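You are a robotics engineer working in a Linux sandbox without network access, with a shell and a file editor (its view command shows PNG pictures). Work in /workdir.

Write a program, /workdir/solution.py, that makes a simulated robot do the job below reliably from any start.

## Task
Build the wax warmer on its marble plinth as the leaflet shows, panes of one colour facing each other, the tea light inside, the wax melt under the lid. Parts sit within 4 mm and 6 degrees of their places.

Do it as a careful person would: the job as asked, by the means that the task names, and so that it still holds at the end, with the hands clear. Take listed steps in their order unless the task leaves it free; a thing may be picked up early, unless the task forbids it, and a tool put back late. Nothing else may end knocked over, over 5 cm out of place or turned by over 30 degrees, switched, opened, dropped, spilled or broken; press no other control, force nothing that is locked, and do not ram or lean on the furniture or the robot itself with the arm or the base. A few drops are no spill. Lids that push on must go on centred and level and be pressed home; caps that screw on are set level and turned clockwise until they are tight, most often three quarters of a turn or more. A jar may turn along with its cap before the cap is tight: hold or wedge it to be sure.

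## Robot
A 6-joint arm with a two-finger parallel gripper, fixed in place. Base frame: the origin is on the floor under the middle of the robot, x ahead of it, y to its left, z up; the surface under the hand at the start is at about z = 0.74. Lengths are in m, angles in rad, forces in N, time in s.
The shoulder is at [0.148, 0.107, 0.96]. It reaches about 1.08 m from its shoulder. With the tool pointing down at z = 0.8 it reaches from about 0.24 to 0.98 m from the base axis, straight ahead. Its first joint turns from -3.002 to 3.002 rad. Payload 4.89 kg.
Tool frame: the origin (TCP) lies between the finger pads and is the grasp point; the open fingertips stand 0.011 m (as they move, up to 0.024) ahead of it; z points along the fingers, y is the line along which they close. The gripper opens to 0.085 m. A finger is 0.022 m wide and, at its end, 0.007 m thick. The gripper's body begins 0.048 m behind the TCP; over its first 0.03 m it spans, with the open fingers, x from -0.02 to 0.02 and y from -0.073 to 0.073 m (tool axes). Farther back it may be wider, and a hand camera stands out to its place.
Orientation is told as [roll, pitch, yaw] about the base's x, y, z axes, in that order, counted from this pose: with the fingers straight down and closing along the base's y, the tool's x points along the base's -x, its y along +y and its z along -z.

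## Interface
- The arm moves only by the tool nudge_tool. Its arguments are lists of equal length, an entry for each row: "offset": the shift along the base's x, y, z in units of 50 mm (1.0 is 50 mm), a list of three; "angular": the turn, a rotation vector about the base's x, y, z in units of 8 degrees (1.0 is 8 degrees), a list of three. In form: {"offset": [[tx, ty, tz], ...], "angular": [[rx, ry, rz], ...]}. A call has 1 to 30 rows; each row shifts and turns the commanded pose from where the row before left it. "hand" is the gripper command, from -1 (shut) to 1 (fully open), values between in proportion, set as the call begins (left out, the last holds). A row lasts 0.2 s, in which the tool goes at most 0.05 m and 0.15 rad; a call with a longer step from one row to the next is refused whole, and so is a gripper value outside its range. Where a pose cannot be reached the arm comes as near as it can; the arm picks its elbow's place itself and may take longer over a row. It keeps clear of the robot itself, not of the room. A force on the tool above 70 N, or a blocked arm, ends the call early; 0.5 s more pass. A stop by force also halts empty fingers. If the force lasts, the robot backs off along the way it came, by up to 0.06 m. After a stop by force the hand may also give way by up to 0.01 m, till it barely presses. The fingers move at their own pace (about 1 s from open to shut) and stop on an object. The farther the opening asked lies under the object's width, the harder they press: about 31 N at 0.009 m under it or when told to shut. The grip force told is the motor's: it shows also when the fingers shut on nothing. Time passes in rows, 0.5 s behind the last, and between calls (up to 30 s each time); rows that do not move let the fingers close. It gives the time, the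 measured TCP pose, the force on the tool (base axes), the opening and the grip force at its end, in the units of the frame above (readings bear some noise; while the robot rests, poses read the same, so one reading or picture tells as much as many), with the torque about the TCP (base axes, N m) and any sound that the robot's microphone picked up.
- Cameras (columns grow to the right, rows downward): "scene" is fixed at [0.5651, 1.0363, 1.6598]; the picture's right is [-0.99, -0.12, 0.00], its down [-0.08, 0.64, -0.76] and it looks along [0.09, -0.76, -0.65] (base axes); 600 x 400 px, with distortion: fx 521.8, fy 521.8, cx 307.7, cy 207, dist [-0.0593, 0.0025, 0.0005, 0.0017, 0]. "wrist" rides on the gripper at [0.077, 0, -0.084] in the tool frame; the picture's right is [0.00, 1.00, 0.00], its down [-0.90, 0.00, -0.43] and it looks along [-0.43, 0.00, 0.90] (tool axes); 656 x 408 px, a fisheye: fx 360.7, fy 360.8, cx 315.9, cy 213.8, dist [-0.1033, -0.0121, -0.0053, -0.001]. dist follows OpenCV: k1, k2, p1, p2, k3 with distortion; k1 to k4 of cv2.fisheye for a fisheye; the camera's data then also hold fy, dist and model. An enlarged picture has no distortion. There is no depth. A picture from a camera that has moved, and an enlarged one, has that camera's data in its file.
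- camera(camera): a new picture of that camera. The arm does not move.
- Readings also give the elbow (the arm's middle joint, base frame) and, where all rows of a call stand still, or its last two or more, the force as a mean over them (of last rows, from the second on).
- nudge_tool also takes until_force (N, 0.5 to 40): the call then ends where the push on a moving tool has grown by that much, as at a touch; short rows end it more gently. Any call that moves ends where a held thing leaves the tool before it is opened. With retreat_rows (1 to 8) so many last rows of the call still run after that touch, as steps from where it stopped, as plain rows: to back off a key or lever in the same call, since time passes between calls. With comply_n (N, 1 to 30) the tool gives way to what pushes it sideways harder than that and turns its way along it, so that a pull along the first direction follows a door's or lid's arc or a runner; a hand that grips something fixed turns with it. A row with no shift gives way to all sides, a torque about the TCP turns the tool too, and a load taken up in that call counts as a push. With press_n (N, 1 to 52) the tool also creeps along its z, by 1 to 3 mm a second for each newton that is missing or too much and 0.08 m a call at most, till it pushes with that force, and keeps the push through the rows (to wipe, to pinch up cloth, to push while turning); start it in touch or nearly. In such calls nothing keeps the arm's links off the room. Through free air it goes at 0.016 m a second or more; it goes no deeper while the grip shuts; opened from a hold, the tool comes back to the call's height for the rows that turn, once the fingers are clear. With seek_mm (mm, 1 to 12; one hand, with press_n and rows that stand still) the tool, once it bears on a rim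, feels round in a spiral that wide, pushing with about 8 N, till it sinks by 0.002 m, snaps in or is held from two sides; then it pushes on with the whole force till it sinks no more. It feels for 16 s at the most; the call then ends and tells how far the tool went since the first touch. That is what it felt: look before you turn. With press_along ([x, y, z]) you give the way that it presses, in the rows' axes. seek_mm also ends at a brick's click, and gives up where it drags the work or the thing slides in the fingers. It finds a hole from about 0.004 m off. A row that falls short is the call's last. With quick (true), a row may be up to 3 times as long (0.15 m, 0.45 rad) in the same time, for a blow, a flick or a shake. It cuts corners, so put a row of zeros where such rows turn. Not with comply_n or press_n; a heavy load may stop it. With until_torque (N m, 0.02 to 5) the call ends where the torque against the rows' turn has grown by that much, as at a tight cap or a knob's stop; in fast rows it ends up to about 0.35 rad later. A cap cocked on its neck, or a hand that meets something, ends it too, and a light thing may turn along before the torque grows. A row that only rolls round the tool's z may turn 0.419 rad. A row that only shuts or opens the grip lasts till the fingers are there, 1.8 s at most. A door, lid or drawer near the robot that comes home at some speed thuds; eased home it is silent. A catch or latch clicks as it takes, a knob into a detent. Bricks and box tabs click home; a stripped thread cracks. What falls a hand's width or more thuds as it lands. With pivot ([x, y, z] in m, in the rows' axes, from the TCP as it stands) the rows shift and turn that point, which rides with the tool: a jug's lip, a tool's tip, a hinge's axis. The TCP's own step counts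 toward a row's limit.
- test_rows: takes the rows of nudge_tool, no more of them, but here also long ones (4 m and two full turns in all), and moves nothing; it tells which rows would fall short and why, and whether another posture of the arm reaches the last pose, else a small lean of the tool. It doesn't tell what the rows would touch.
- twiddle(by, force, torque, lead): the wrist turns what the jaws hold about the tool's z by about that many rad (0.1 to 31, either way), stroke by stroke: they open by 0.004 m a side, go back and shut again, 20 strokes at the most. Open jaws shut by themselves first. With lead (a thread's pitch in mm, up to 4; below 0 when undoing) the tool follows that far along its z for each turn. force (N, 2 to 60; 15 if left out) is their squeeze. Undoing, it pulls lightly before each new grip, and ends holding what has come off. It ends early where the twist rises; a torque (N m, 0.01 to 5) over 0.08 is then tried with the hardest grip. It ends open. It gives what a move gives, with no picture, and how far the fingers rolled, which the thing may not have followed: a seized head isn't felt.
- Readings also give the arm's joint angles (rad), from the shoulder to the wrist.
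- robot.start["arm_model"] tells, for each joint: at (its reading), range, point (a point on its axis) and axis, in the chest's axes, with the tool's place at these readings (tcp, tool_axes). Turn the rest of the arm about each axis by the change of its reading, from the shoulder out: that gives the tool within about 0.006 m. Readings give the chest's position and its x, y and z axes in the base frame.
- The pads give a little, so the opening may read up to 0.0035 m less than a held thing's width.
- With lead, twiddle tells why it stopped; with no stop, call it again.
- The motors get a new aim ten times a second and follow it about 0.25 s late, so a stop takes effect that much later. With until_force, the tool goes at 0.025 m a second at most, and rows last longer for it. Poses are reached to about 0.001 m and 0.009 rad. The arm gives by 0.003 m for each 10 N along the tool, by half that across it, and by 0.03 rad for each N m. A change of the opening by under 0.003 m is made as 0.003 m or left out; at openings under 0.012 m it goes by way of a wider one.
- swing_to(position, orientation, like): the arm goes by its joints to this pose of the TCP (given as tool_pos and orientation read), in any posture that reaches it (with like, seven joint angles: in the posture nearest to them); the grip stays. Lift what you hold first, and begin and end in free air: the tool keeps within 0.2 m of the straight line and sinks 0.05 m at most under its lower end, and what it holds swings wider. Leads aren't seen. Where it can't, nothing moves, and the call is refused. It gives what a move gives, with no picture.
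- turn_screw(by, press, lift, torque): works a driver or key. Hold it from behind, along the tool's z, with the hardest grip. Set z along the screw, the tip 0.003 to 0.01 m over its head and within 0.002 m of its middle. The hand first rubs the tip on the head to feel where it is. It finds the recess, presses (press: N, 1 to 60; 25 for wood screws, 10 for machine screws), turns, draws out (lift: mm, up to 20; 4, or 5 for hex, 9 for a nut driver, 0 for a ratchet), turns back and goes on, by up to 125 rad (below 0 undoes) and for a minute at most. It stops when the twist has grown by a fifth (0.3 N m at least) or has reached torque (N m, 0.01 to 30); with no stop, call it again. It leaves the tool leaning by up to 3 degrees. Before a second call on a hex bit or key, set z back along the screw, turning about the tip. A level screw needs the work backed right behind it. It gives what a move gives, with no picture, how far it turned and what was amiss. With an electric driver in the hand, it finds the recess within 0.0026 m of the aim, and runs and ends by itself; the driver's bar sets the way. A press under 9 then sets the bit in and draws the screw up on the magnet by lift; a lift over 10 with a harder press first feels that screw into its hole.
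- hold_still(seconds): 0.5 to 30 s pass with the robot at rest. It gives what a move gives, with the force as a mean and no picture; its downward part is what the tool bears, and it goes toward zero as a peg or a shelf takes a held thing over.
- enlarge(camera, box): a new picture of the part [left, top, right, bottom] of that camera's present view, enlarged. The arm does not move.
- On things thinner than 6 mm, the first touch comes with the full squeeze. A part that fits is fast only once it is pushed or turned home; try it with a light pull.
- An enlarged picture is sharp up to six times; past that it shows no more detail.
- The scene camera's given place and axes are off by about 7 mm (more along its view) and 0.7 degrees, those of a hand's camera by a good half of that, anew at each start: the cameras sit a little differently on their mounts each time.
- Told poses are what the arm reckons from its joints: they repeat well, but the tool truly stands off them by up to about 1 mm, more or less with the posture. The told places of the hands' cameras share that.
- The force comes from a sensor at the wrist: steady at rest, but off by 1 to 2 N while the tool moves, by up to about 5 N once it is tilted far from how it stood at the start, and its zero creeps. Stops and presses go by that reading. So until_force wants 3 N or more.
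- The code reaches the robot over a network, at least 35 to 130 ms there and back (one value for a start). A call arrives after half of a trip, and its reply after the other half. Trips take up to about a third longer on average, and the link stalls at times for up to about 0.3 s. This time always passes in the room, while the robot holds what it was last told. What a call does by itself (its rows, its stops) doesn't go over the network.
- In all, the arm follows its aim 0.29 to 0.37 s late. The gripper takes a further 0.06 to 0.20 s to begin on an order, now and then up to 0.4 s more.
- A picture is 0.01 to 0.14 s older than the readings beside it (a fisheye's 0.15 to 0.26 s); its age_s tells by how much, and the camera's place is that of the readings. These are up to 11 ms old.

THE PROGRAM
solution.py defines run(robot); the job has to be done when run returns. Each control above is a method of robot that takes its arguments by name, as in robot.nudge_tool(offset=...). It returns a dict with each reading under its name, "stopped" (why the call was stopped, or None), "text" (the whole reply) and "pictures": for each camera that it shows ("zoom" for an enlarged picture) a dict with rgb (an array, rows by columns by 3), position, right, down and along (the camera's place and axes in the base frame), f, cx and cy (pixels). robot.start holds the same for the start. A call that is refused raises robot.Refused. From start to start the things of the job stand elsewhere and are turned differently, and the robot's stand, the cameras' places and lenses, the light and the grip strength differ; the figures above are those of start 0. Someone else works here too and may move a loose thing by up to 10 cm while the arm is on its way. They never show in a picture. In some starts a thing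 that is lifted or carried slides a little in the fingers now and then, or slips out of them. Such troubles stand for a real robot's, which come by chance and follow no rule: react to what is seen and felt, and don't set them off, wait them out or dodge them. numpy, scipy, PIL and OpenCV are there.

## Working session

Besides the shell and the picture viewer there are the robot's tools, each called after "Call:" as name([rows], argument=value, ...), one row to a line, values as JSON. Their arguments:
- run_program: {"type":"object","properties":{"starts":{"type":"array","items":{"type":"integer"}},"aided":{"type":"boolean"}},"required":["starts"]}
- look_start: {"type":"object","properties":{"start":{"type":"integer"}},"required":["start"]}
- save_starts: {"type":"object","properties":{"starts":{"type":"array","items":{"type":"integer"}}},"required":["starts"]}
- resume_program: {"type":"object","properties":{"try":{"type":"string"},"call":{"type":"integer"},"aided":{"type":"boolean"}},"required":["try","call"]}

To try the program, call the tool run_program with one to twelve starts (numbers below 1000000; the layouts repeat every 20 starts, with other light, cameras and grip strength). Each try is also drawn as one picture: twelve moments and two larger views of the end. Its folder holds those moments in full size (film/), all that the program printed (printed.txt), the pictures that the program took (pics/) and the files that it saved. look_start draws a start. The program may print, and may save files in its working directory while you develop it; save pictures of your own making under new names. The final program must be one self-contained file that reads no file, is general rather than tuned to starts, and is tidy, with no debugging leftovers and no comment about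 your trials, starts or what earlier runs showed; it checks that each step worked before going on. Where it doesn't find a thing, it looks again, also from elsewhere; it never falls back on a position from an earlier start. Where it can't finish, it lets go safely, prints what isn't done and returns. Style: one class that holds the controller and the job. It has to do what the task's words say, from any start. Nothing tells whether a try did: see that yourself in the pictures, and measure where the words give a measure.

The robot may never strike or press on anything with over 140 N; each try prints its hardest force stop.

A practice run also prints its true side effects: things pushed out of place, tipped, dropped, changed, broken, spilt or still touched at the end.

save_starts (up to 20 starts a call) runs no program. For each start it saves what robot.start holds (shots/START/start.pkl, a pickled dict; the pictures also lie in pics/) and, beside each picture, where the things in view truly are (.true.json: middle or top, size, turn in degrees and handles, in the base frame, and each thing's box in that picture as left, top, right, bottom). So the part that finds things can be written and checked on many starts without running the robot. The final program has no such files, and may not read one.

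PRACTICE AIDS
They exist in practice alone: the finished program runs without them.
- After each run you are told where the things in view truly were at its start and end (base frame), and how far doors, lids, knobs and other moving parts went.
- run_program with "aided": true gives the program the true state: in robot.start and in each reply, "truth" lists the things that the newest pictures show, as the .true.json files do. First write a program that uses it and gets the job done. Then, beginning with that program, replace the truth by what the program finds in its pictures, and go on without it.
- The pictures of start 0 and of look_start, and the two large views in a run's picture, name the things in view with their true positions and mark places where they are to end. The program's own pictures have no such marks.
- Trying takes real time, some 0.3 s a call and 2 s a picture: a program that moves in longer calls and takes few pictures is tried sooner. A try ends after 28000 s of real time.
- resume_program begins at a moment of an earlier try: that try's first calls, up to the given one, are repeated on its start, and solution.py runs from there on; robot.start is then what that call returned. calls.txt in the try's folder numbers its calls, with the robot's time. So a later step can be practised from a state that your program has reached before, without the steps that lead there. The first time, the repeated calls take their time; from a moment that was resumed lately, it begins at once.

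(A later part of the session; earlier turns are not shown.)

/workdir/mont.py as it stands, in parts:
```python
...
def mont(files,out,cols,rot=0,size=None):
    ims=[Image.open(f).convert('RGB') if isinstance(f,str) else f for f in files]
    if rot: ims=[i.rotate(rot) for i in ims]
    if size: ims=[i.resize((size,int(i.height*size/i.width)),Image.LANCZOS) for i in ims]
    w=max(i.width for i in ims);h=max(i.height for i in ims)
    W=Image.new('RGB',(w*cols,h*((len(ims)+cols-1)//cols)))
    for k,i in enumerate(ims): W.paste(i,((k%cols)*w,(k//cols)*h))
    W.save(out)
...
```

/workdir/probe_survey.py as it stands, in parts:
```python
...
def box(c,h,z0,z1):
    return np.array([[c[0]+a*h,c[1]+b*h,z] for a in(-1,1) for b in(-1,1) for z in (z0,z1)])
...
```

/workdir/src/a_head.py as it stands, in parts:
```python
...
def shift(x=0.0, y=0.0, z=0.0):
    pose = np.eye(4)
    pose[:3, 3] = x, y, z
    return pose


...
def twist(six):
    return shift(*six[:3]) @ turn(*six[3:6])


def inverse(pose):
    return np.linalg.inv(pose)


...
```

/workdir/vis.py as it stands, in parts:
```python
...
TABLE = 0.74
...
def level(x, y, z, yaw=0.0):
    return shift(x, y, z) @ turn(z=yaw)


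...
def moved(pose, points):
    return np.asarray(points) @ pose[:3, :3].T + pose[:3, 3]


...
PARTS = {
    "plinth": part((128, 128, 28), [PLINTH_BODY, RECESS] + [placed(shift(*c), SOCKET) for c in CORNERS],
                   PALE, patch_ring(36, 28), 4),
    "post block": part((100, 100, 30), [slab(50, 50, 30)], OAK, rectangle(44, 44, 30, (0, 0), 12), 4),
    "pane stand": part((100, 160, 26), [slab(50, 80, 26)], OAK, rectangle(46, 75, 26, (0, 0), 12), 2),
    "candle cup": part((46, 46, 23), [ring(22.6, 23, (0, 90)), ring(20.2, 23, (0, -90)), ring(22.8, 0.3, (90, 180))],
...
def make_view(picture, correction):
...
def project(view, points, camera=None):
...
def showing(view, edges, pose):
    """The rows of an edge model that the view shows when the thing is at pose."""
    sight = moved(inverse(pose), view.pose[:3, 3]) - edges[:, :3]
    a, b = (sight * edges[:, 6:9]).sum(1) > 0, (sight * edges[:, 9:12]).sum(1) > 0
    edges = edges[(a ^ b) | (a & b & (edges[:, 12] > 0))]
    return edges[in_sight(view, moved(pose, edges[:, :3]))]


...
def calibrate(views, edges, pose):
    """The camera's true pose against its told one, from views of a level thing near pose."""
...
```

```bash
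cd /workdir; cat src/b_vision.py; cat t4.py; cat data.py; cat mont.py
```

```text
# ------------------------------------------------------------------ vision
# A view is a picture with its camera's pose and lens, and the boxes that stand
# in the way of the camera.

def make_view(picture, correction):
    axes = np.column_stack([picture["right"], picture["down"], picture["along"]])
    told = shift(*picture["position"])
    told[:3, :3] = Rotation.from_matrix(axes).as_matrix()
    logs = np.log(picture["rgb"].astype(np.float32) + 14)
    mixing = np.array([[1 / 3, 1, 0], [1 / 3, -1, 0.7], [1 / 3, 0, -0.7]], np.float32)
    return Record(rgb=picture["rgb"], image=logs @ mixing, told=told, pose=told @ correction, blockers=[], fields={},
                  focal=np.array([picture["f"], picture.get("fy", picture["f"])]),
                  centre=np.array([picture["cx"], picture["cy"]]), size=np.array(picture["rgb"].shape[1::-1]),
                  fisheye=picture["dist"] if picture.get("model") == "fisheye" else None)


def project(view, points, camera=None):
    camera = view.pose if camera is None else camera
    local = (points - camera[:3, 3]) @ camera[:3, :3]
    if view.fisheye is None:
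        return local[..., :2] / np.maximum(local[..., 2:], 1e-6) * view.focal + view.centre
    radius = np.linalg.norm(local[..., :2], axis=-1, keepdims=True) + 1e-12
    angle = np.minimum(np.arctan2(radius, local[..., 2:]), 1.25)
    bent = angle * (1 + angle ** 2 * np.polyval(view.fisheye[::-1], angle ** 2))
    return local[..., :2] / radius * bent * view.focal + view.centre


def in_sight(view, points):
    pixels = project(view, points)
    sight = points - view.pose[:3, 3]
    inside = ((pixels > 3) & (pixels < view.size - 4)).all(1)
    inside &= sight @ view.pose[:3, 2] > 0.5 * np.linalg.norm(sight, axis=1)
    return inside & ~hidden_by(view.blockers, view.pose[:3, 3], points)


def showing(view, edges, pose):
    """The rows of an edge model that the view shows when the thing is at pose."""
    sight = moved(inverse(pose), view.pose[:3, 3]) - edges[:, :3]
    a, b = (sight * edges[:, 6:9]).sum(1) > 0, (sight * edges[:, 9:12]).sum(1) > 0
    edges = edges[(a ^ b) | (a & b & (edges[:, 12] > 0))]
    return edges[in_sight(view, moved(pose, edges[:, :3]))]


def outline(view, edges, pose):
    """Pixels of the edge points, and the unit normals of the edges there."""
    pixels = project(view, moved(pose, edges[:, :3]))
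    along = project(view, moved(pose, edges[:, :3] + 1e-4 * edges[:, 3:6])) - pixels
    along /= np.linalg.norm(along, axis=1, keepdims=True) + 1e-12
    return pixels, along[:, ::-1] * [-1, 1]


def pixel_size(view, pose):
    """About how wide a pixel is at the thing, in m."""
    return abs((pose[:3, 3] - view.pose[:3, 3]) @ view.pose[:3, 2]) / view.focal[0]


def edge_field(image, blur, faint=0.05):
    """Edge directions as doubled angles; their length nears 1 for any step clearly above faint."""
    smooth = cv2.GaussianBlur(image, (0, 0), blur)
    gx, gy = (cv2.Sobel(smooth, cv2.CV_32F, *order, scale=2.5 * blur / 8) for order in ((1, 0), (0, 1)))
    xx, xy, yy = (gx * gx).sum(2), (gx * gy).sum(2), (gy * gy).sum(2)
    return np.dstack([xx - yy, 2 * xy]) / (xx + yy + faint ** 2)[..., None]


def chroma(rgb):
    logs = np.log(np.asarray(rgb, np.float32) + 2)
    return logs[..., :2] - logs[..., 1:]


def table_grey(view):
    """The camera's colour cast, from the greys of a picture of the table."""
    smooth = cv2.blur(view.rgb, (5, 5))[::4, ::4]
    tints = chroma(smooth)
    return np.median(tints[(np.linalg.norm(tints, axis=2) < 0.25) & (smooth.mean(2) > 50)], axis=0)


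def coloured(rgb, colour, grey):
    middle, leeway = colour
    return np.linalg.norm((chroma(rgb) - grey - middle) / leeway, axis=-1) < 1


def colour_share(view, kind, pose, grey):
    """How much of the thing's patch has its colour."""
    points = moved(pose, PARTS[kind].patch)
    points = points[in_sight(view, points)]
    if len(points) < 4:
        return 0.0
    u, v = np.round(project(view, points)).astype(int).T
    return float(coloured(cv2.blur(view.rgb, (3, 3))[v, u], PARTS[kind].colour, grey).mean())


def plan_view(view, image, middle, half, z, cell):
    """The image laid onto the level plane at z (rows along y), and where that is seen."""
    steps = np.arange(-round(half / cell), round(half / cell) + 1) * cell
    x, y = np.meshgrid(middle[0] + steps, middle[1] + steps)
    points = np.dstack([x, y, np.full_like(x, z)])
    flat = cv2.remap(image, project(view, points).astype(np.float32), None, cv2.INTER_LINEAR)
    coarse = points[::4, ::4]
    seen = in_sight(view, coarse.reshape(-1, 3)).reshape(coarse.shape[:2]).astype(np.uint8)
    seen = cv2.resize(seen, None, fx=4, fy=4, interpolation=cv2.INTER_NEAREST)[:len(x), :len(x)]
    return flat, cv2.erode(seen, np.ones((3, 3))) > 0, points


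def scan(view, edges, yaws, middle, half, z=TABLE, cell=1.5 * MM, count=6):
    """The best places of a level thing near middle, by its upper edges: (score, pose), best first."""
    edges = edges[(edges[:, 8] > 0.6) & (np.abs(edges[:, 5]) < 0.1)]
    heights = np.round(edges[:, 2] / (3 * MM))
    radius = int(np.linalg.norm(edges[:, :2], axis=1).max() / cell) + 2
    scores = 0
    for height in np.unique(heights):
        rows = edges[heights == height]
        flat, seen, points = plan_view(view, view.image, middle, half, z + rows[:, 2].mean(), cell)
        field = edge_field(flat, 1.0) * seen[..., None]
        layers = []
        for yaw in yaws:
            turned = placed(turn(z=yaw), rows)
            u, v = (np.round(turned[:, :2] / cell).astype(int) + radius).T
            normal = 2 * np.arctan2(turned[:, 3], -turned[:, 4])
            kernel = np.zeros((2, 2 * radius + 1, 2 * radius + 1), np.float32)
            np.add.at(kernel, (slice(None), v, u), [np.cos(normal), np.sin(normal)])
            layers.append(sum(cv2.filter2D(field[..., k], -1, kernel[k], borderType=cv2.BORDER_CONSTANT)
                              for k in range(2)))
        scores = scores + np.array(layers) / len(edges)
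    best = cv2.GaussianBlur(scores.max(0), (0, 0), 0.7)
    v, u = np.nonzero((best == cv2.dilate(best, np.ones((15, 15)))) & (best > 0.15))
    order = np.argsort(-best[v, u])[:count]
    return [(float(best[i, j]), level(*points[i, j, :2], z, yaws[scores[:, i, j].argmax()]))
            for i, j in zip(v[order], u[order])]


def edge_points(view, edges, pose, reach):
    """For each edge point the nearest clear edge in the picture: pixels, normals, which were found."""
    pixels, normals = outline(view, edges, pose)
    steps = np.arange(-reach - 1.5, reach + 1.6, 0.5)
    across = np.array([-1.5, 0, 1.5])[:, None, None, None] * (normals[:, ::-1] * [-1, 1])[:, None]
    samples = pixels[:, None] + steps[:, None] * normals[:, None] + across
    if "smooth" not in view.fields:
        view.fields["smooth"] = cv2.GaussianBlur(view.image, (0, 0), 0.8)
    profiles = np.stack([map_coordinates(view.fields["smooth"][..., c], [samples[..., 1], samples[..., 0]],
                                         order=1, mode="nearest").mean(0) for c in range(3)], -1)
    strength = np.linalg.norm(profiles[:, 4:] - profiles[:, :-4], axis=2)
    before, here, after = strength[:, :-2], strength[:, 1:-1], strength[:, 2:]
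    offsets = steps[3:-3] + 0.25 * (before - after) / np.minimum(before - 2 * here + after, -1e-9)
    peaks = (here >= before) & (here > after) & (here > 0.03)
    merit = np.where(peaks, np.sqrt(here) * np.exp(-(steps[3:-3] / reach) ** 2), 0)
    pick = np.arange(len(pixels)), merit.argmax(1)
    found = merit[pick] > 0
    return pixels + np.where(found, offsets[pick], 0)[:, None] * normals, normals, found


def agreement(views, edges, pose, within=0.3 * MM):
    """The share of the edge points in sight that lie on an edge of the pictures, and their number."""
    hits = []
    for view in views:
        rows = showing(view, edges, pose)
        if len(rows):
            leeway = max(within / pixel_size(view, pose @ shift(*rows[:, :3].mean(0))), 0.8)
            pixels, normals = outline(view, rows, pose)
            targets, _, found = edge_points(view, rows, pose, leeway + 1)
            aligned = field_at(view, 1.2, pixels, normals) > 0.1
            hits.append(found & aligned & (np.linalg.norm(targets - pixels, axis=1) < leeway))
    hits = np.concatenate(hits) if hits else np.zeros(0)
    return (float(hits.mean()) if len(hits) else 0.0), len(hits)


def field_at(view, blur, pixels, normals):
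    """How well the picture's edges at the pixels run the way the model's do, from -1 to 1."""
    if blur not in view.fields:
        view.fields[blur] = edge_field(view.image, blur)
    u, v = np.moveaxis(np.clip(np.round(pixels), 0, view.size - 1).astype(int), -1, 0)
    field = view.fields[blur][v, u]
    x, y = normals[..., 0], normals[..., 1]
    return field[..., 0] * (x * x - y * y) + field[..., 1] * 2 * x * y


def rough_fits(views, edges, start, spread, pivot, count):
    """The likeliest of a cloud of twists about the pivot, each within the spread (m, rad) of start."""
    random = np.random.default_rng(0)
    frame = start @ shift(*pivot)
    shown = [(view, showing(view, edges, start)) for view in views]
    shown = [(view, rows[::max(1, len(rows) // 120)]) for view, rows in shown if len(rows)]
    if not shown:
        return [np.zeros(6)]

    def scores(twists, grain):
        turns = Rotation.from_rotvec(twists[:, 3:]).as_matrix()
        total = 0
        for view, rows in shown:
            points = np.einsum("kij,nj->kni", turns, rows[:, :3] - pivot) + twists[:, None, :3]
            blur = 1.2 * 2 ** np.clip(round(math.log2(grain / pixel_size(view, frame) / 1.2)), 0, 3)
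            normals = outline(view, rows, start)[1]
            total = total + field_at(view, blur, project(view, moved(frame, points)), normals).sum(1)
        return total

    twists = random.uniform(-1, 1, (5000, 6)) * spread
    twists[:1000] *= 0.35
    twists[0] = 0
    seeds = twists[np.argsort(-scores(twists, 0.6 * MM))[:40]]
    for scale, grain in ((0.15, 0.5 * MM), (0.08, 0.3 * MM), (0.04, 0.2 * MM), (0.02, 0.15 * MM)):
        cloud = seeds[:, None] + random.normal(0, scale, (len(seeds), 60, 6)) * spread
        cloud[:, 0] = seeds
        marks = scores(cloud.reshape(-1, 6), grain).reshape(len(seeds), -1)
        order = np.argsort(-marks.max(1))[:max(count, len(seeds) * 2 // 3)]
        seeds = cloud[order, marks.argmax(1)[order]]
    return list(seeds[:count])


def fit(views, edges, start, spread, pivot=(0, 0, 0), count=3):
    """Fits an edge model to the views, near start. The spread tells how far it may lie off in its
    own axes, as three shifts in mm and three turns about the pivot in degrees."""
    spread = np.asarray(spread, float) * [MM, MM, MM, DEG, DEG, DEG]
    leeway = np.maximum(spread / 2, 1e-6)
    pivot = np.asarray(pivot, float)

    def pose_at(six):
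        return start @ shift(*pivot) @ twist(six) @ shift(*-pivot)

    results = []
    for six in rough_fits(views, edges, start, spread, pivot, count):
        for reach in (0.8 * MM, 0.5 * MM, 0.35 * MM):
            pose, matches = pose_at(six), []
            for view in views:
                rows = showing(view, edges, pose)
                if len(rows):
                    size = pixel_size(view, pose @ shift(*rows[:, :3].mean(0)))
                    targets, normals, found = edge_points(view, rows, pose, max(reach / size, 2))
                    matches.append((view, rows[found, :3], targets[found], normals[found],
                                    max(0.6, 0.3 * reach / size)))

            def residuals(x):
                at = pose_at(x)
                misses = [((project(view, moved(at, points)) - targets) * normals).sum(1) / noise
                          for view, points, targets, normals, noise in matches]
                softened = [np.sign(miss) * np.sqrt(np.log1p(miss ** 2)) for miss in misses]
                return np.concatenate(softened + [x / leeway])

            six = least_squares(residuals, six, x_scale=leeway, max_nfev=8).x
        quality, points = agreement(views, edges, pose_at(six))
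        results.append(Record(pose=pose_at(six), quality=quality, points=points))
    return max(results, key=lambda result: result.quality)


def calibrate(views, edges, pose):
    """The camera's true pose against its told one, from views of a level thing near pose."""
    x = np.zeros(9)

    def thing(x):
        return pose @ level(x[6], x[7], 0, x[8])

    matches = []
    for view in views:
        own = fit([view], edges, pose, (12, 12, 10, 1.5, 1.5, 4))
        if own.quality > 0.45:
            rows = showing(view, edges, own.pose)
            targets, normals, found = edge_points(view, rows, own.pose, 2.5)
            matches.append((view, rows[found, :3], targets[found], normals[found]))
    if len(matches) < max(4, len(views) - 1):
        return None

    def residuals(x):
        misses = [((project(view, moved(thing(x), points), view.told @ twist(x)) - targets) * normals).sum(1)
                  for view, points, targets, normals in matches]
        return np.concatenate(misses + [x[:3] / (4 * MM), x[3:6] / (0.5 * DEG)])

    for scale in (10, 3, 0.7):
        solved = least_squares(residuals, x, loss="cauchy", f_scale=scale, x_scale=MM)
        x = solved.x
    return Record(correction=twist(x), pose=thing(x), miss=float(np.median(np.abs(solved.fun))))


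from vis import *
from data import runs
import time,sys
N={'plinth':'marble plinth','post block':'grooved post','pane stand':'orange pane','candle cup':'candle cup','tea light':'cream tea light','top frame':'top frame','melting dish':'melting dish','wax melt':'wax melt','lid':'pierced lid'}
def truth(T,k):
    ts=T[N[k]]+(T['green pane'] if k=='pane stand' else []); c=np.mean([t['centre'] for t in ts],0)
    return level(c[0],c[1],TABLE,np.radians(ts[0]['yaw']))
def fingers(l,w=0.085):
    tool=shift(*l['tp']); tool[:3,:3]=l['tR']
    return [b for s in(-1,1) for b in (box(tool,(-.012,s*w/2,.012),(.012,s*(w/2+.008),-.03)),box(tool,(-.018,s*(w/2+.004),-.008),(.018,s*(w/2+.035),-.06)))]
if __name__=='__main__':
  R={}
  for s,L,T in runs():
    t0=time.time()
    V=[]
    for l in L:
        if l['tag']=='survey':
            v=make_view(l,np.eye(4)); v.blockers=fingers(l); V.append(v)
    grey=np.median([table_grey(v) for v in V],0)
    for k in N:
        p=PARTS[k]; yaws=np.arange(0,2*np.pi/p.sides,3*DEG) if p.sides else [0.]
        C=[]
        for v in V:
            for sc,pose in scan(v,p.edges,yaws,v.pose[:2,3]+[0.15,0],0.33,cell=2*MM if p.sides else 1.5*MM):
                C.append((sc,colour_share(v,k,pose,grey),apart(pose,truth(T,k))))
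        good=max([c for c in C if c[2]<0.015 and c[1]>0.3],default=(0,0,0)); bad=max([c for c in C if c[2]>=0.015 and c[1]>0.3],default=(0,0,0))
        R.setdefault(k,[]).append(good+bad)
        if bad[0]>good[0]*0.8: print(s,k,np.round(good,2),np.round(bad,2))
  print(time.time()-t0)
  for k,r in R.items():
    r=np.array(r); print(k,'good min',r[:,0].min().round(2),'med',np.median(r[:,0]).round(2),'col min',r[:,1].min().round(2),'bad max',r[:,3].max().round(2),'err',r[:,2].max().round(4))
import pickle,glob,numpy as np
def runs():
    for d in sorted(glob.glob('runs/00[678]_start*'),key=lambda s:int(s.split('start')[1])):
        L,T,T0=pickle.load(open(d+'/log.pkl','rb')); yield int(d.split('start')[1]),L,T
import sys
from PIL import Image
def mont(files,out,cols,rot=0,size=None):
    ims=[Image.open(f).convert('RGB') if isinstance(f,str) else f for f in files]
    if rot: ims=[i.rotate(rot) for i in ims]
    if size: ims=[i.resize((size,int(i.height*size/i.width)),Image.LANCZOS) for i in ims]
    w=max(i.width for i in ims);h=max(i.height for i in ims)
    W=Image.new('RGB',(w*cols,h*((len(ims)+cols-1)//cols)))
    for k,i in enumerate(ims): W.paste(i,((k%cols)*w,(k//cols)*h))
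    W.save(out)
if __name__=='__main__':
    mont(sys.argv[3:],sys.argv[1],int(sys.argv[2]))
```

```bash
cd /workdir; cat probe_base.py; cat solution.py | head -220; ls runs runs/009_start3 | head -80
```

```text
import numpy as np, cv2, pickle, math
from scipy.spatial.transform import Rotation as Rot
R0=np.diag([-1.,1,-1])
CAM=np.array([0.077,0,-0.084])
def proj(p,P):
    d=np.atleast_2d(P)-p['position']; x,y,z=d@p['right'],d@p['down'],d@p['along']
    r=np.hypot(x,y)+1e-12; th=np.arctan2(r,z); k=p['dist']
    td=th*(1+k[0]*th**2+k[1]*th**4+k[2]*th**6+k[3]*th**8)
    return np.c_[p['cx']+p['f']*td*x/r, p['cy']+p['fy']*td*y/r]
def ori(yaw,pitch=0,roll=0):
    return Rot.from_euler('z',yaw).as_matrix()@Rot.from_euler('y',pitch).as_matrix()@Rot.from_euler('x',roll).as_matrix()@R0
class P:
    def __init__(s,robot):
        s.r=robot; s.last=robot.start; s.lens=robot.start['pictures'].get('wrist'); s.log=[]
        if s.lens is None: s.lens=robot.camera(camera='wrist')['pictures']['wrist']
        p,R=s.pose(); A=np.c_[s.lens['right'],s.lens['down'],s.lens['along']]
        s.cp=R.T@(s.lens['position']-p); s.cR=R.T@A
    def pose(s):
        return np.array(s.last['tool_pos']), Rot.from_euler('xyz',s.last['orientation']).as_matrix()@R0
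    def show(s,tag=''):
        l=s.last; print(tag,l['time'],l['tool_pos'],l['orientation'],l['wrist_force'],l['moment'],l['opening'],l['grip_force'],l['stopped'])
    def move(s,pos=None,R=None,step=0.03,astep=0.12,tail=0,**kw):
        p,Rc=s.pose(); pos=p if pos is None else np.array(pos,float); R=Rc if R is None else R
        d=pos-p; w=Rot.from_matrix(R@Rc.T).as_rotvec()
        n=int(max(1,np.ceil(np.linalg.norm(d)/step),np.ceil(np.linalg.norm(w)/astep)))
        off=[list(d/n/0.05)]*n+[[0,0,0]]*tail; ang=[list(w/n/np.radians(8))]*n+[[0,0,0]]*tail
        for i in range(0,len(off),30):
            s.last=s.r.nudge_tool(offset=off[i:i+30],angular=ang[i:i+30],**kw)
            if s.last['stopped']: break
        return s.last
    def hand(s,w,n=5):
        s.last=s.r.nudge_tool(offset=[[0,0,0]]*n,angular=[[0,0,0]]*n,hand=float(np.clip(2*w/0.085-1,-1,1))); return s.last
    def hold(s,t=0.5):
        s.last=s.r.hold_still(seconds=t); return s.last
    def zoom(s,pts,tag='',pad=8):
        p,R=s.pose(); A=R@s.cR
        c=dict(s.lens,position=p+R@s.cp,right=A[:,0],down=A[:,1],along=A[:,2])
        uv=proj(c,pts); lo=np.maximum(uv.min(0)-pad,0); hi=np.minimum(uv.max(0)+pad,[655,407])
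        r=s.r.enlarge(camera='wrist',box=[int(lo[0]),int(lo[1]),int(hi[0]),int(hi[1])])
        z=r['pictures']['zoom']; s.log.append(dict(z,tag=tag,tp=p,tR=R,q=s.last.get('joint angles'))); return z
    def full(s,tag='',cam='wrist'):
        p,R=s.pose(); z=s.r.camera(camera=cam)['pictures'][cam]; s.log.append(dict(z,tag=tag,tp=p,tR=R)); return z
    def save(s): pickle.dump(s.log,open('log.pkl','wb'))
def box(c,h,z0,z1):
    return np.array([[c[0]+a*h,c[1]+b*h,z] for a in(-1,1) for b in(-1,1) for z in (z0,z1)])
def thing(T,name,i=0): return [t for t in T if t['name']==name][i]
import numpy as np, cv2, pickle, math
from scipy.spatial.transform import Rotation as Rot
R0=np.diag([-1.,1,-1])
CAM=np.array([0.077,0,-0.084])
def proj(p,P):
    d=np.atleast_2d(P)-p['position']; x,y,z=d@p['right'],d@p['down'],d@p['along']
    r=np.hypot(x,y)+1e-12; th=np.arctan2(r,z); k=p['dist']
    td=th*(1+k[0]*th**2+k[1]*th**4+k[2]*th**6+k[3]*th**8)
    return np.c_[p['cx']+p['f']*td*x/r, p['cy']+p['fy']*td*y/r]
def ori(yaw,pitch=0,roll=0):
    return Rot.from_euler('z',yaw).as_matrix()@Rot.from_euler('y',pitch).as_matrix()@Rot.from_euler('x',roll).as_matrix()@R0
class P:
    def __init__(s,robot):
        s.r=robot; s.last=robot.start; s.lens=robot.start['pictures'].get('wrist'); s.log=[]
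        if s.lens is None: s.lens=robot.camera(camera='wrist')['pictures']['wrist']
        p,R=s.pose(); A=np.c_[s.lens['right'],s.lens['down'],s.lens['along']]
        s.cp=R.T@(s.lens['position']-p); s.cR=R.T@A
    def pose(s):
        return np.array(s.last['tool_pos']), Rot.from_euler('xyz',s.last['orientation']).as_matrix()@R0
    def show(s,tag=''):
        l=s.last; print(tag,l['time'],l['tool_pos'],l['orientation'],l['wrist_force'],l['moment'],l['opening'],l['grip_force'],l['stopped'])
    def move(s,pos=None,R=None,step=0.03,astep=0.12,tail=0,**kw):
        p,Rc=s.pose(); pos=p if pos is None else np.array(pos,float); R=Rc if R is None else R
        d=pos-p; w=Rot.from_matrix(R@Rc.T).as_rotvec()
        n=int(max(1,np.ceil(np.linalg.norm(d)/step),np.ceil(np.linalg.norm(w)/astep)))
        off=[list(d/n/0.05)]*n+[[0,0,0]]*tail; ang=[list(w/n/np.radians(8))]*n+[[0,0,0]]*tail
        for i in range(0,len(off),30):
            s.last=s.r.nudge_tool(offset=off[i:i+30],angular=ang[i:i+30],**kw)
            if s.last['stopped']: break
        return s.last
    def hand(s,w,n=5):
        s.last=s.r.nudge_tool(offset=[[0,0,0]]*n,angular=[[0,0,0]]*n,hand=float(np.clip(2*w/0.085-1,-1,1))); return s.last
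    def hold(s,t=0.5):
        s.last=s.r.hold_still(seconds=t); return s.last
    def zoom(s,pts,tag='',pad=8):
        p,R=s.pose(); A=R@s.cR
        c=dict(s.lens,position=p+R@s.cp,right=A[:,0],down=A[:,1],along=A[:,2])
        uv=proj(c,pts); lo=np.maximum(uv.min(0)-pad,0); hi=np.minimum(uv.max(0)+pad,[655,407])
        r=s.r.enlarge(camera='wrist',box=[int(lo[0]),int(lo[1]),int(hi[0]),int(hi[1])])
        z=r['pictures']['zoom']; s.log.append(dict(z,tag=tag,tp=p,tR=R,q=s.last.get('joint angles'))); return z
    def full(s,tag='',cam='wrist'):
        p,R=s.pose(); z=s.r.camera(camera=cam)['pictures'][cam]; s.log.append(dict(z,tag=tag,tp=p,tR=R)); return z
    def save(s): pickle.dump(s.log,open('log.pkl','wb'))
def box(c,h,z0,z1):
    return np.array([[c[0]+a*h,c[1]+b*h,z] for a in(-1,1) for b in(-1,1) for z in (z0,z1)])
def thing(T,name,i=0): return [t for t in T if t['name']==name][i]
def tip(w): 
    s=math.sin(math.radians(-5.5))+w/2/0.05715
    return 0.0243-0.05715*(math.cos(math.radians(5.5))-math.sqrt(1-s*s))
def run(robot):
    T=robot.start['truth']; a=P(robot); off=np.array([-0.0003,0.0014,0])
    pc=np.array([0.5825,-0.0965,0]); py=np.radians(-1.04)
    def exact(pos,R):
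        a.move(np.array(pos)+[0,0,0.006],R); a.move(pos,R)
    def touch(dz,f=4,tag=''):
        p,R=a.pose(); a.move(p-[0,0,dz],R,step=0.002,until_force=f); a.show('touch '+tag); 
    a.move([0.5,0.15,1.0],ori(0)); a.move([0.45,0.2,0.80])
    for w in (0.085,0.058,0.038,0.018,0.0):
        a.hand(w); a.move([0.45,0.2,0.74+tip(w)+0.005]); touch(0.01,4,'table w=%s pred %.4f'%(w,0.74+tip(w))); a.hold(); a.show('  held'); a.move([0.45,0.2,0.78])
    a.move([0.45,0.2,1.0])
    def pick(c,yaw,w,ztip,wopen,tag):
        R=ori(yaw); a.move([c[0],c[1],1.0],R,step=0.045); a.hand(wopen)
        a.move([c[0],c[1],ztip+tip(w)+0.02],R); a.move([c[0],c[1],ztip+tip(w)],R,step=0.005,until_force=8); a.show('down '+tag)
        a.hand(max(w-0.012,0),6); a.show('grip '+tag); p=a.pose()[0]
        a.move([c[0],c[1],1.0],R); a.hold(); a.show('lifted'); return p
    def place(c,yaw,z0,depth,wopen,tag,box_=None):
        R=ori(yaw); a.move([c[0],c[1],1.0],R,step=0.045); exact([c[0],c[1],z0],R); a.hold(); a.show('above '+tag)
        a.full('held '+tag)
        if box_ is not None: a.zoom(a.pose()[0]+box_@(R@R0).T,'held '+tag)
        for k in range(3):
            d=min(depth,0.058); touch(d,5,tag); depth-=d
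            if a.last['stopped'] or depth<=0: break
        print(a.last['text'] if tag=='cup' else a.last['stopped']); a.hold(); a.show('  held')
        a.hand(wopen); a.show('released'); p=a.pose()[0]; a.move([p[0],p[1],1.0],R)
    C=lambda n,i=0: np.array(thing(T,n,i)['centre'])+off
    b=lambda h,z0,z1: box([0,0],h,z0,z1)
    pick(C('candle cup'),0.5,0.046,0.749,0.065,'cup'); place(pc,0.5,0.768+0.009+tip(0.046)+0.012,0.025,0.06,'cup',b(0.028,-0.045,-0.005))
    pick(C('cream tea light'),0.5,0.038,0.748,0.06,'tea'); place(pc,0.5,0.79+0.008+tip(0.038)+0.01,0.035,0.05,'tea',b(0.028,-0.045,-0.01))
    Rp=Rot.from_euler('z',py).as_matrix()
    for i,s in enumerate(([1,-1],[-1,-1],[1,1],[-1,1])):
        pick(C('grooved post',i),np.radians(1),0.018,0.872-0.024,0.032,'post')
        place(pc+Rp@np.r_[s,0]*0.046,py,0.768+0.1+tip(0.018)+0.008,0.04,0.028,'post',b(0.015,-0.135,0.005))
    for n,i,s,yaw in (('orange pane',0,[0,1],0),('orange pane',1,[0,-1],0),('green pane',0,[1,0],np.pi/2),('green pane',1,[-1,0],np.pi/2)):
        pick(C(n,i),np.radians(30),0.003,0.836-0.024,0.02,'pane')
        place(pc+Rp@np.r_[s,0]*0.046,py+yaw,0.872+0.064+tip(0.003)+0.006,0.12,0.016,'pane',np.array([[-0.055,0,-0.1],[-0.04,0,0],[0.04,0,0.005],[0,0.03,-0.05],[0,-0.03,-0.05]]))
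    fy=np.radians(2); g=0.0422
    pick(C('top frame')+g*np.array([np.sin(fy),-np.cos(fy),0]),fy,0.043,0.742,0.056,'frame')
    place(pc+Rp@[0,-g,0],py,0.872+0.002+tip(0.043)+0.008,0.035,0.052,'frame',b(0.066,-0.024,-0.01)+[0,g,0])
    pick(C('melting dish'),0,0.058,0.751,0.075,'dish'); place(pc,0,0.872+0.011+tip(0.058)+0.008,0.025,0.07,'dish',b(0.032,-0.035,-0.0))
    pick(C('wax melt'),0,0.038,0.752,0.06,'melt'); place(pc,0,0.893+0.012+tip(0.038)+0.008,0.035,0.05,'melt',b(0.028,-0.045,-0.01))
    pick(C('pierced lid'),0,0.014,0.765,0.035,'lid'); place(pc,0,0.893+0.025+tip(0.014)+0.008,0.025,0.03,'lid',b(0.032,-0.05,-0.01))
    a.move([pc[0]-0.05,pc[1],1.02],ori(0)); a.full('end')
    a.save()
runs:
002_start3
003_start3
004_start3
005_start3
006_start20
006_start24
007_start21
007_start22
007_start23
007_start25
007_start26
007_start27
007_start28
007_start29
007_start30
008_start31
008_start32
008_start33
008_start34
008_start35
008_start36
008_start37
008_start38
008_start39
009_start3

runs/009_start3:
calls.txt
film
film.png
log.pkl
pics
printed.txt
solution.py
```

View /workdir/start0/pics/000_scene.png

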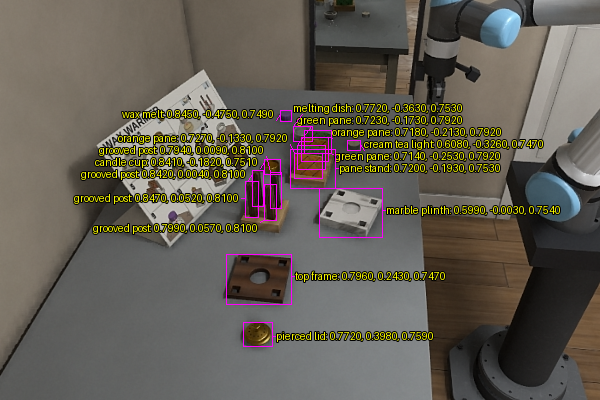

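View /workdir/runs/009_start3/film.png

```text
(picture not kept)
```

```bash
cd /workdir; cat > m1.py <<'E'
import pickle
from PIL import Image
from mont import mont
L=pickle.load(open('runs/009_start3/log.pkl','rb'))
for i,l in enumerate(L): print(i,l['tag'],l['rgb'].shape,l['f'],l['tp'].round(4))
z=[Image.fromarray(l['rgb']) for l in L if l['rgb'].shape[0]>500]
mont([z[i] for i in (0,1,2,5,6,8,len(z)-3,len(z)-2,len(z)-1)],'pics/m1.png',3,size=500)
E
python m1.py
```

```text
0 held cup (408, 656, 3) 360.7 [ 0.583  -0.096   0.8111]
1 held cup (656, 656, 3) 997.5 [ 0.583  -0.096   0.8111]
2 held tea (408, 656, 3) 360.7 [ 0.5826 -0.0969  0.8314]
3 held tea (656, 656, 3) 1048.0 [ 0.5826 -0.0969  0.8314]
4 held post (408, 656, 3) 360.7 [ 0.6272 -0.1437  0.9008]
5 held post (656, 656, 3) 980.2 [ 0.6272 -0.1437  0.9008]
6 held post (408, 656, 3) 360.7 [ 0.5359 -0.1418  0.9003]
7 held post (656, 656, 3) 980.2 [ 0.5359 -0.1418  0.9003]
8 held post (408, 656, 3) 360.7 [ 0.6292 -0.0512  0.9007]
9 held post (656, 656, 3) 980.2 [ 0.6292 -0.0512  0.9007]
10 held post (408, 656, 3) 360.7 [ 0.5375 -0.05    0.9003]
11 held post (656, 656, 3) 984.1 [ 0.5375 -0.05    0.9003]
12 held pane (408, 656, 3) 360.7 [ 0.5824 -0.0503  0.966 ]
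13 held pane (656, 656, 3) 649.7 [ 0.5824 -0.0503  0.966 ]
14 held pane (408, 656, 3) 360.7 [ 0.5815 -0.1423  0.9659]
15 held pane (656, 656, 3) 650.0 [ 0.5815 -0.1423  0.9659]
16 held pane (408, 656, 3) 360.7 [ 0.6286 -0.0981  0.9667]
17 held pane (656, 656, 3) 647.4 [ 0.6286 -0.0981  0.9667]
18 held pane (408, 656, 3) 360.7 [ 0.5362 -0.0955  0.9662]
19 held pane (656, 656, 3) 647.4 [ 0.5362 -0.0955  0.9662]
20 held frame (408, 656, 3) 360.7 [ 0.582  -0.1388  0.9048]
21 held frame (656, 656, 3) 236.3 [ 0.582  -0.1388  0.9048]
22 held dish (408, 656, 3) 360.7 [ 0.5832 -0.0962  0.9108]
23 held dish (656, 656, 3) 805.0 [ 0.5832 -0.0962  0.9108]
24 held melt (408, 656, 3) 360.7 [ 0.5822 -0.0963  0.936 ]
25 held melt (656, 656, 3) 1047.3 [ 0.5822 -0.0963  0.936 ]
26 held lid (408, 656, 3) 360.7 [ 0.5818 -0.0965  0.9505]
27 held lid (656, 656, 3) 901.9 [ 0.5818 -0.0965  0.9505]
28 end (408, 656, 3) 360.7 [ 0.5325 -0.0967  1.0195]
```

View /workdir/pics/m1.png

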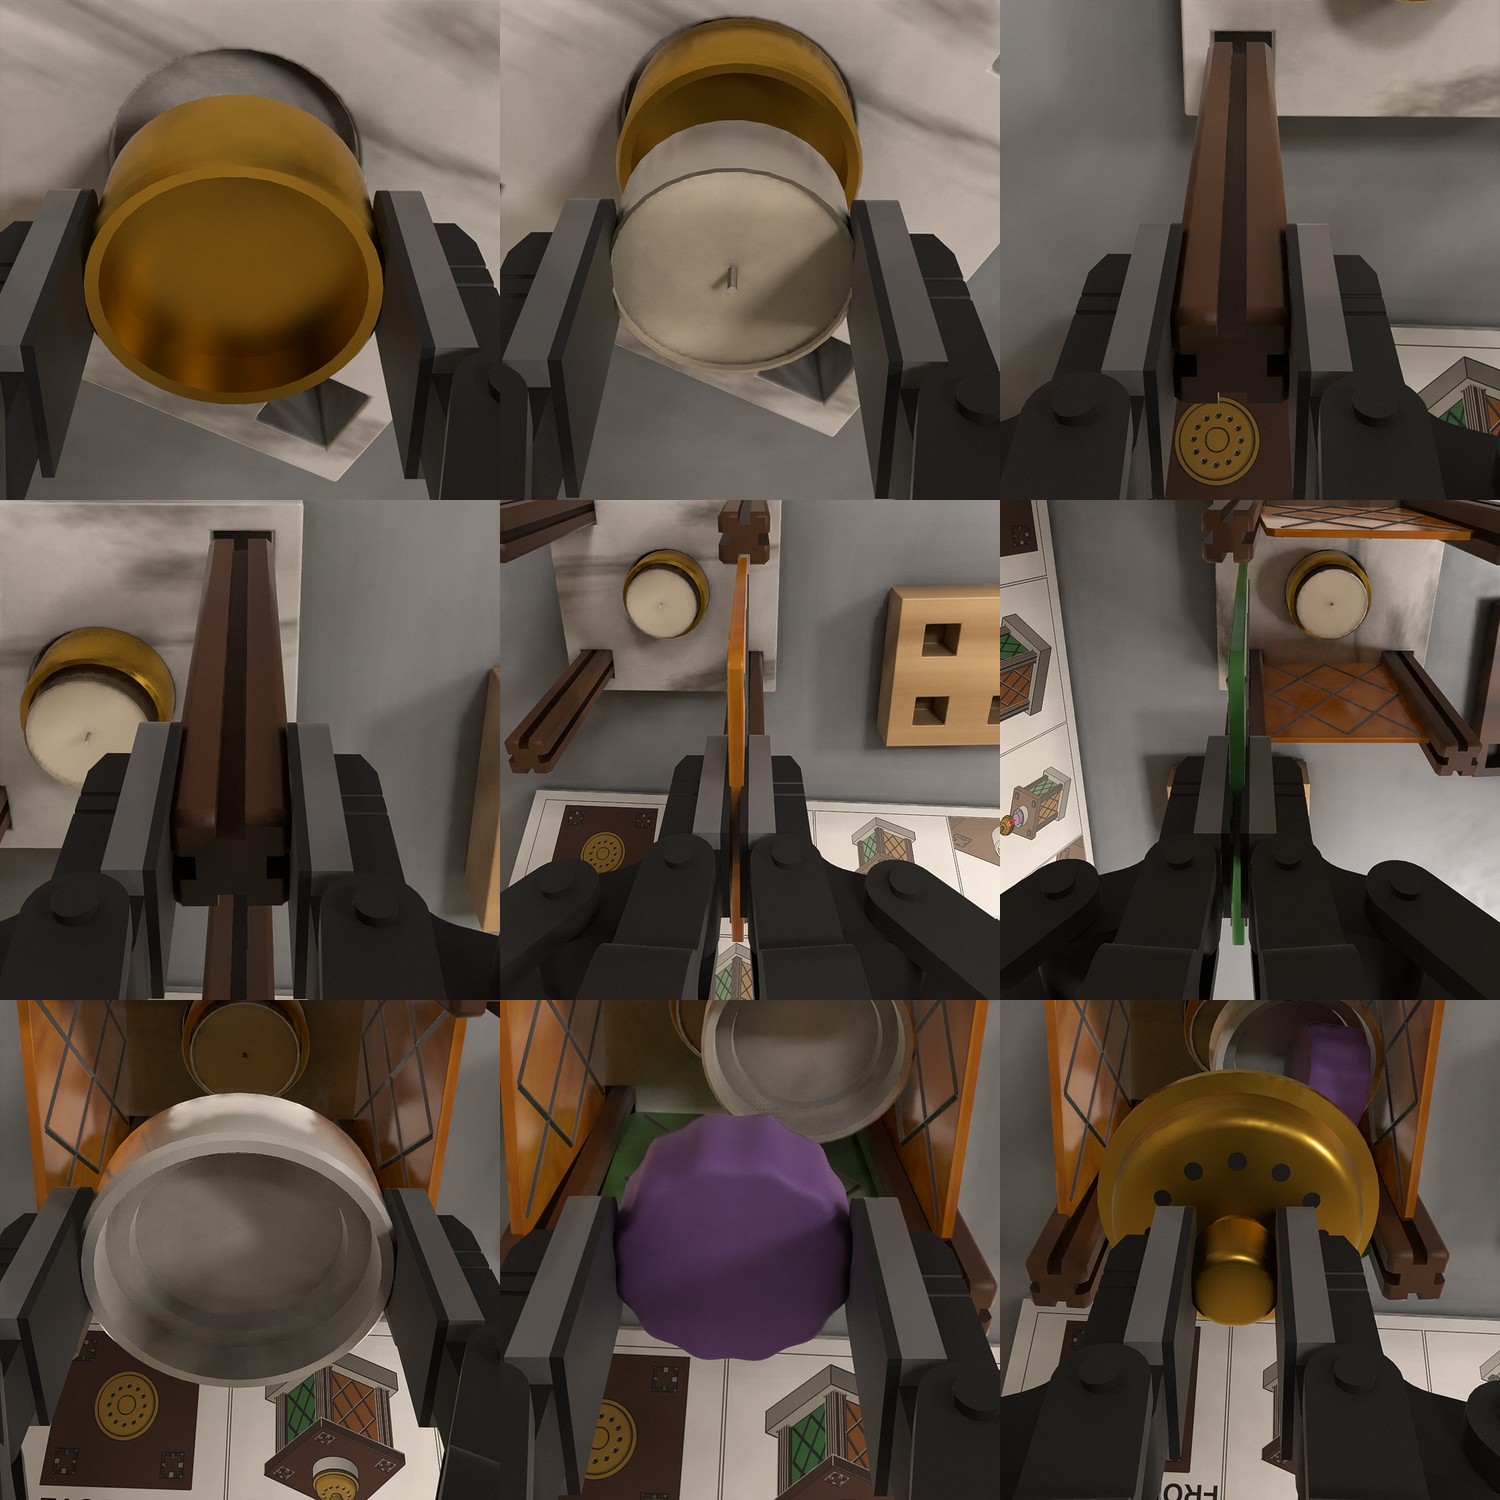

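```bash
cd /workdir; cat > dbg.py <<'E'
from vis import *
from PIL import Image
def overlay(view,items,scale=1):
    im=cv2.resize(view.rgb,None,fx=scale,fy=scale,interpolation=cv2.INTER_CUBIC).copy()
    for edges,pose,col in items:
        rows=showing(view,edges,pose)
        if len(rows)==0: continue
        for u,v in (project(view,moved(pose,rows[:,:3]))+0.5)*scale-0.5:
            cv2.circle(im,(int(round(u*8)),int(round(v*8))),8,col,-1,cv2.LINE_AA,3)
    return Image.fromarray(im)
def six(p): return np.r_[p[:3,3]*1000,np.degrees(Rotation.from_matrix(p[:3,:3]).as_rotvec())].round(2)
E
cat > t5.py <<'E'
from dbg import *
import pickle,time
L=pickle.load(open('runs/004_start3/log.pkl','rb'))
if isinstance(L,tuple): L=L[0]
for i,l in enumerate(L): print(i,l['tag'],l['rgb'].shape,l['f'],l['tp'].round(3))
V=[make_view(l,np.eye(4)) for l in L[:10]]
t=time.time()
c=calibrate(V,PARTS['plinth'].edges,level(0.585,-0.094,TABLE,0.0))
print(time.time()-t,six(c.correction),six(c.pose),c.miss)
print(np.load('cal3.npy'))
E
python t5.py
```

```text
0 plinth (656, 656, 3) 952.2 [ 0.583 -0.098  0.92 ]
1 plinth (656, 656, 3) 947.3 [ 0.583 -0.098  0.92 ]
2 plinth (656, 656, 3) 675.4 [ 0.583 -0.098  0.92 ]
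3 plinth (656, 656, 3) 676.6 [ 0.583 -0.098  0.92 ]
4 plinth (656, 656, 3) 940.6 [ 0.583 -0.098  0.92 ]
5 plinth (656, 656, 3) 859.2 [ 0.632 -0.098  0.92 ]
6 plinth (656, 656, 3) 1038.4 [ 0.534 -0.098  0.92 ]
7 plinth (656, 656, 3) 1173.7 [ 0.583 -0.098  0.98 ]
8 plinth (656, 656, 3) 1039.1 [ 0.582 -0.148  0.95 ]
9 plinth (656, 656, 3) 1034.0 [ 0.583 -0.048  0.95 ]
10 socket (656, 656, 3) 1861.0 [ 0.614 -0.143  0.84 ]
11 socket (656, 656, 3) 2106.6 [ 0.539 -0.143  0.82 ]
12 recess (656, 656, 3) 1354.5 [ 0.539 -0.143  0.82 ]
13 frame (656, 656, 3) 837.6 [ 0.466 -0.022  0.9  ]
14 fhole (656, 656, 3) 2294.2 [ 0.362 -0.067  0.81 ]
15 posttop (656, 656, 3) 2008.7 [0.69  0.063 0.921]
16 posttop (656, 656, 3) 2447.2 [0.613 0.063 0.919]
17 posttopside (656, 656, 3) 2447.2 [0.553 0.063 0.899]
18 postside (656, 656, 3) 813.0 [0.553 0.063 0.899]
19 panetop (656, 656, 3) 552.0 [ 0.57  -0.223  0.89 ]
20 melting dish (656, 656, 3) 1275.7 [ 0.646 -0.501  0.83 ]
21 melting dish side (656, 656, 3) 993.4 [ 0.617 -0.5    0.8  ]
22 wax melt (656, 656, 3) 1274.6 [ 0.537 -0.464  0.829]
23 cream tea light (656, 656, 3) 1273.5 [ 0.718 -0.351  0.83 ]
24 candle cup (656, 656, 3) 1274.6 [ 0.677 -0.235  0.83 ]
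25 pierced lid (656, 656, 3) 1282.3 [0.557 0.308 0.831]
26 pierced lid side (656, 656, 3) 998.1 [0.527 0.308 0.8  ]
2.9879708290100098 [ 3.13  1.46  2.87 -0.25  0.11 -0.34] [582.54 -96.53 740.     0.     0.    -0.99] 0.4258036039392019
[ 3.28853375e-03  1.63678673e-03  2.41305973e-03 -4.20828172e-03
  1.15531193e-03 -5.42046804e-03  5.82508634e-01 -9.65380889e-02
  3.12349592e+00  4.60544527e-02  9.49625658e-03  6.39169270e-02]
```

```bash
cd /workdir; cat > t6.py <<'E'
from dbg import *
import pickle,time
from mont import mont
L=pickle.load(open('runs/009_start3/log.pkl','rb'))
corr=twist(np.array([3.13e-3,1.46e-3,2.87e-3,-.25*DEG,.11*DEG,-.34*DEG]))
FLIP=np.diag([-1.,1,-1,1])
def tip(w): 
    s=math.sin(math.radians(-5.5))+w/2/0.05715
    return 0.0243-0.05715*(math.cos(math.radians(5.5))-math.sqrt(1-s*s))
def fingers(tool,w):
    t=tip(w)
    return [b for s in(-1,1) for b in (box(tool,(-.0115,s*w/2,t+.0005),(.0115,s*(w/2+.008),t-.039)),box(tool,(-.014,s*(w/2+.007),t-.018),(.014,s*(w/2+.018),t-.06)),
       box(tool,(-.02,s*(w/2+.001),t-.039),(.02,s*(w/2+.03),t-.08)))]
ims=[]
for i,kind,w,h,sp in ((1,'candle cup',.0456,.009,(5,1.5,4,1,6,0)),(3,'tea light',.038,.008,(5,1.5,4,1,6,0)),(5,'post',.018,.1,(4,.6,4,.6,4,1)),(7,'post',.018,.1,(4,.6,4,.6,4,1)),(11,'post',.018,.1,(4,.6,4,.6,4,1)),
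      (13,'orange pane',.003,.064,(5,.6,4,.6,4,1)),(15,'orange pane',.003,.064,(5,.6,4,.6,4,1)),(17,'green pane',.003,.064,(5,.6,4,.6,4,1)),(19,'green pane',.003,.064,(5,.6,4,.6,4,1)),
      (23,'melting dish',.058,.011,(5,1.5,4,1,6,0)),(25,'wax melt',.037,.012,(5,1.5,4,1,6,0)),(27,'lid',.0156,.025,(5,1.5,4,1,6,0))):
    l=L[i]; v=make_view(l,corr); tool=shift(*l['tp']); tool[:3,:3]=l['tR']
    v.blockers=fingers(tool,w)
    start=tool@FLIP@shift(0,0,-tip(w)-h)
    t=time.time(); r=fit([v],PARTS[kind].edges,start,sp,pivot=(0,0,min(h+tip(w)/2,PARTS[kind].size[2])))
    print(kind,round(time.time()-t,2),six(inverse(start)@r.pose),round(r.quality,2),r.points)
    ims.append(overlay(v,[(PARTS[kind].edges,r.pose,(0,255,255))]))
mont(ims[:6],'pics/m1.png',3); mont(ims[6:],'pics/m2.png',3)
E
python t6.py
```

```text
candle cup 0.37 [ 1.39  0.58 -0.86 -0.17  0.31  0.  ] 0.92 159
tea light 0.25 [ 0.76  0.31 -1.72 -0.13  2.09  0.  ] 0.95 110
post 0.29 [-0.34  0.02  0.63 -0.44  0.04  0.09] 0.82 372
post 0.3 [-0.66  0.1   0.37 -0.21 -0.11 -0.41] 0.81 376
post 0.29 [-1.47  0.14  1.19 -0.18  0.35  0.52] 0.83 345
orange pane 0.2 [-1.67  0.95 -0.59  0.15  1.16  0.22] 0.91 92
orange pane 0.2 [-0.05  0.28 -1.32 -0.08 -0.35 -0.36] 0.89 94
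green pane 0.2 [ 0.99 -0.03 -1.14 -0.02 -0.39 -0.23] 0.86 96
green pane 0.2 [-0.87  0.24 -1.1   0.19  0.84  0.18] 0.9 91
melting dish 0.4 [ 0.53  0.39  0.31 -0.64 -0.31 -0.  ] 0.86 201
wax melt 0.2 [ 1.55  0.44 -1.72 -0.27 -1.43 -0.  ] 0.7 73
lid 0.32 [ 0.55  0.62  2.66 -0.05 -3.64 -0.  ] 0.87 161
```

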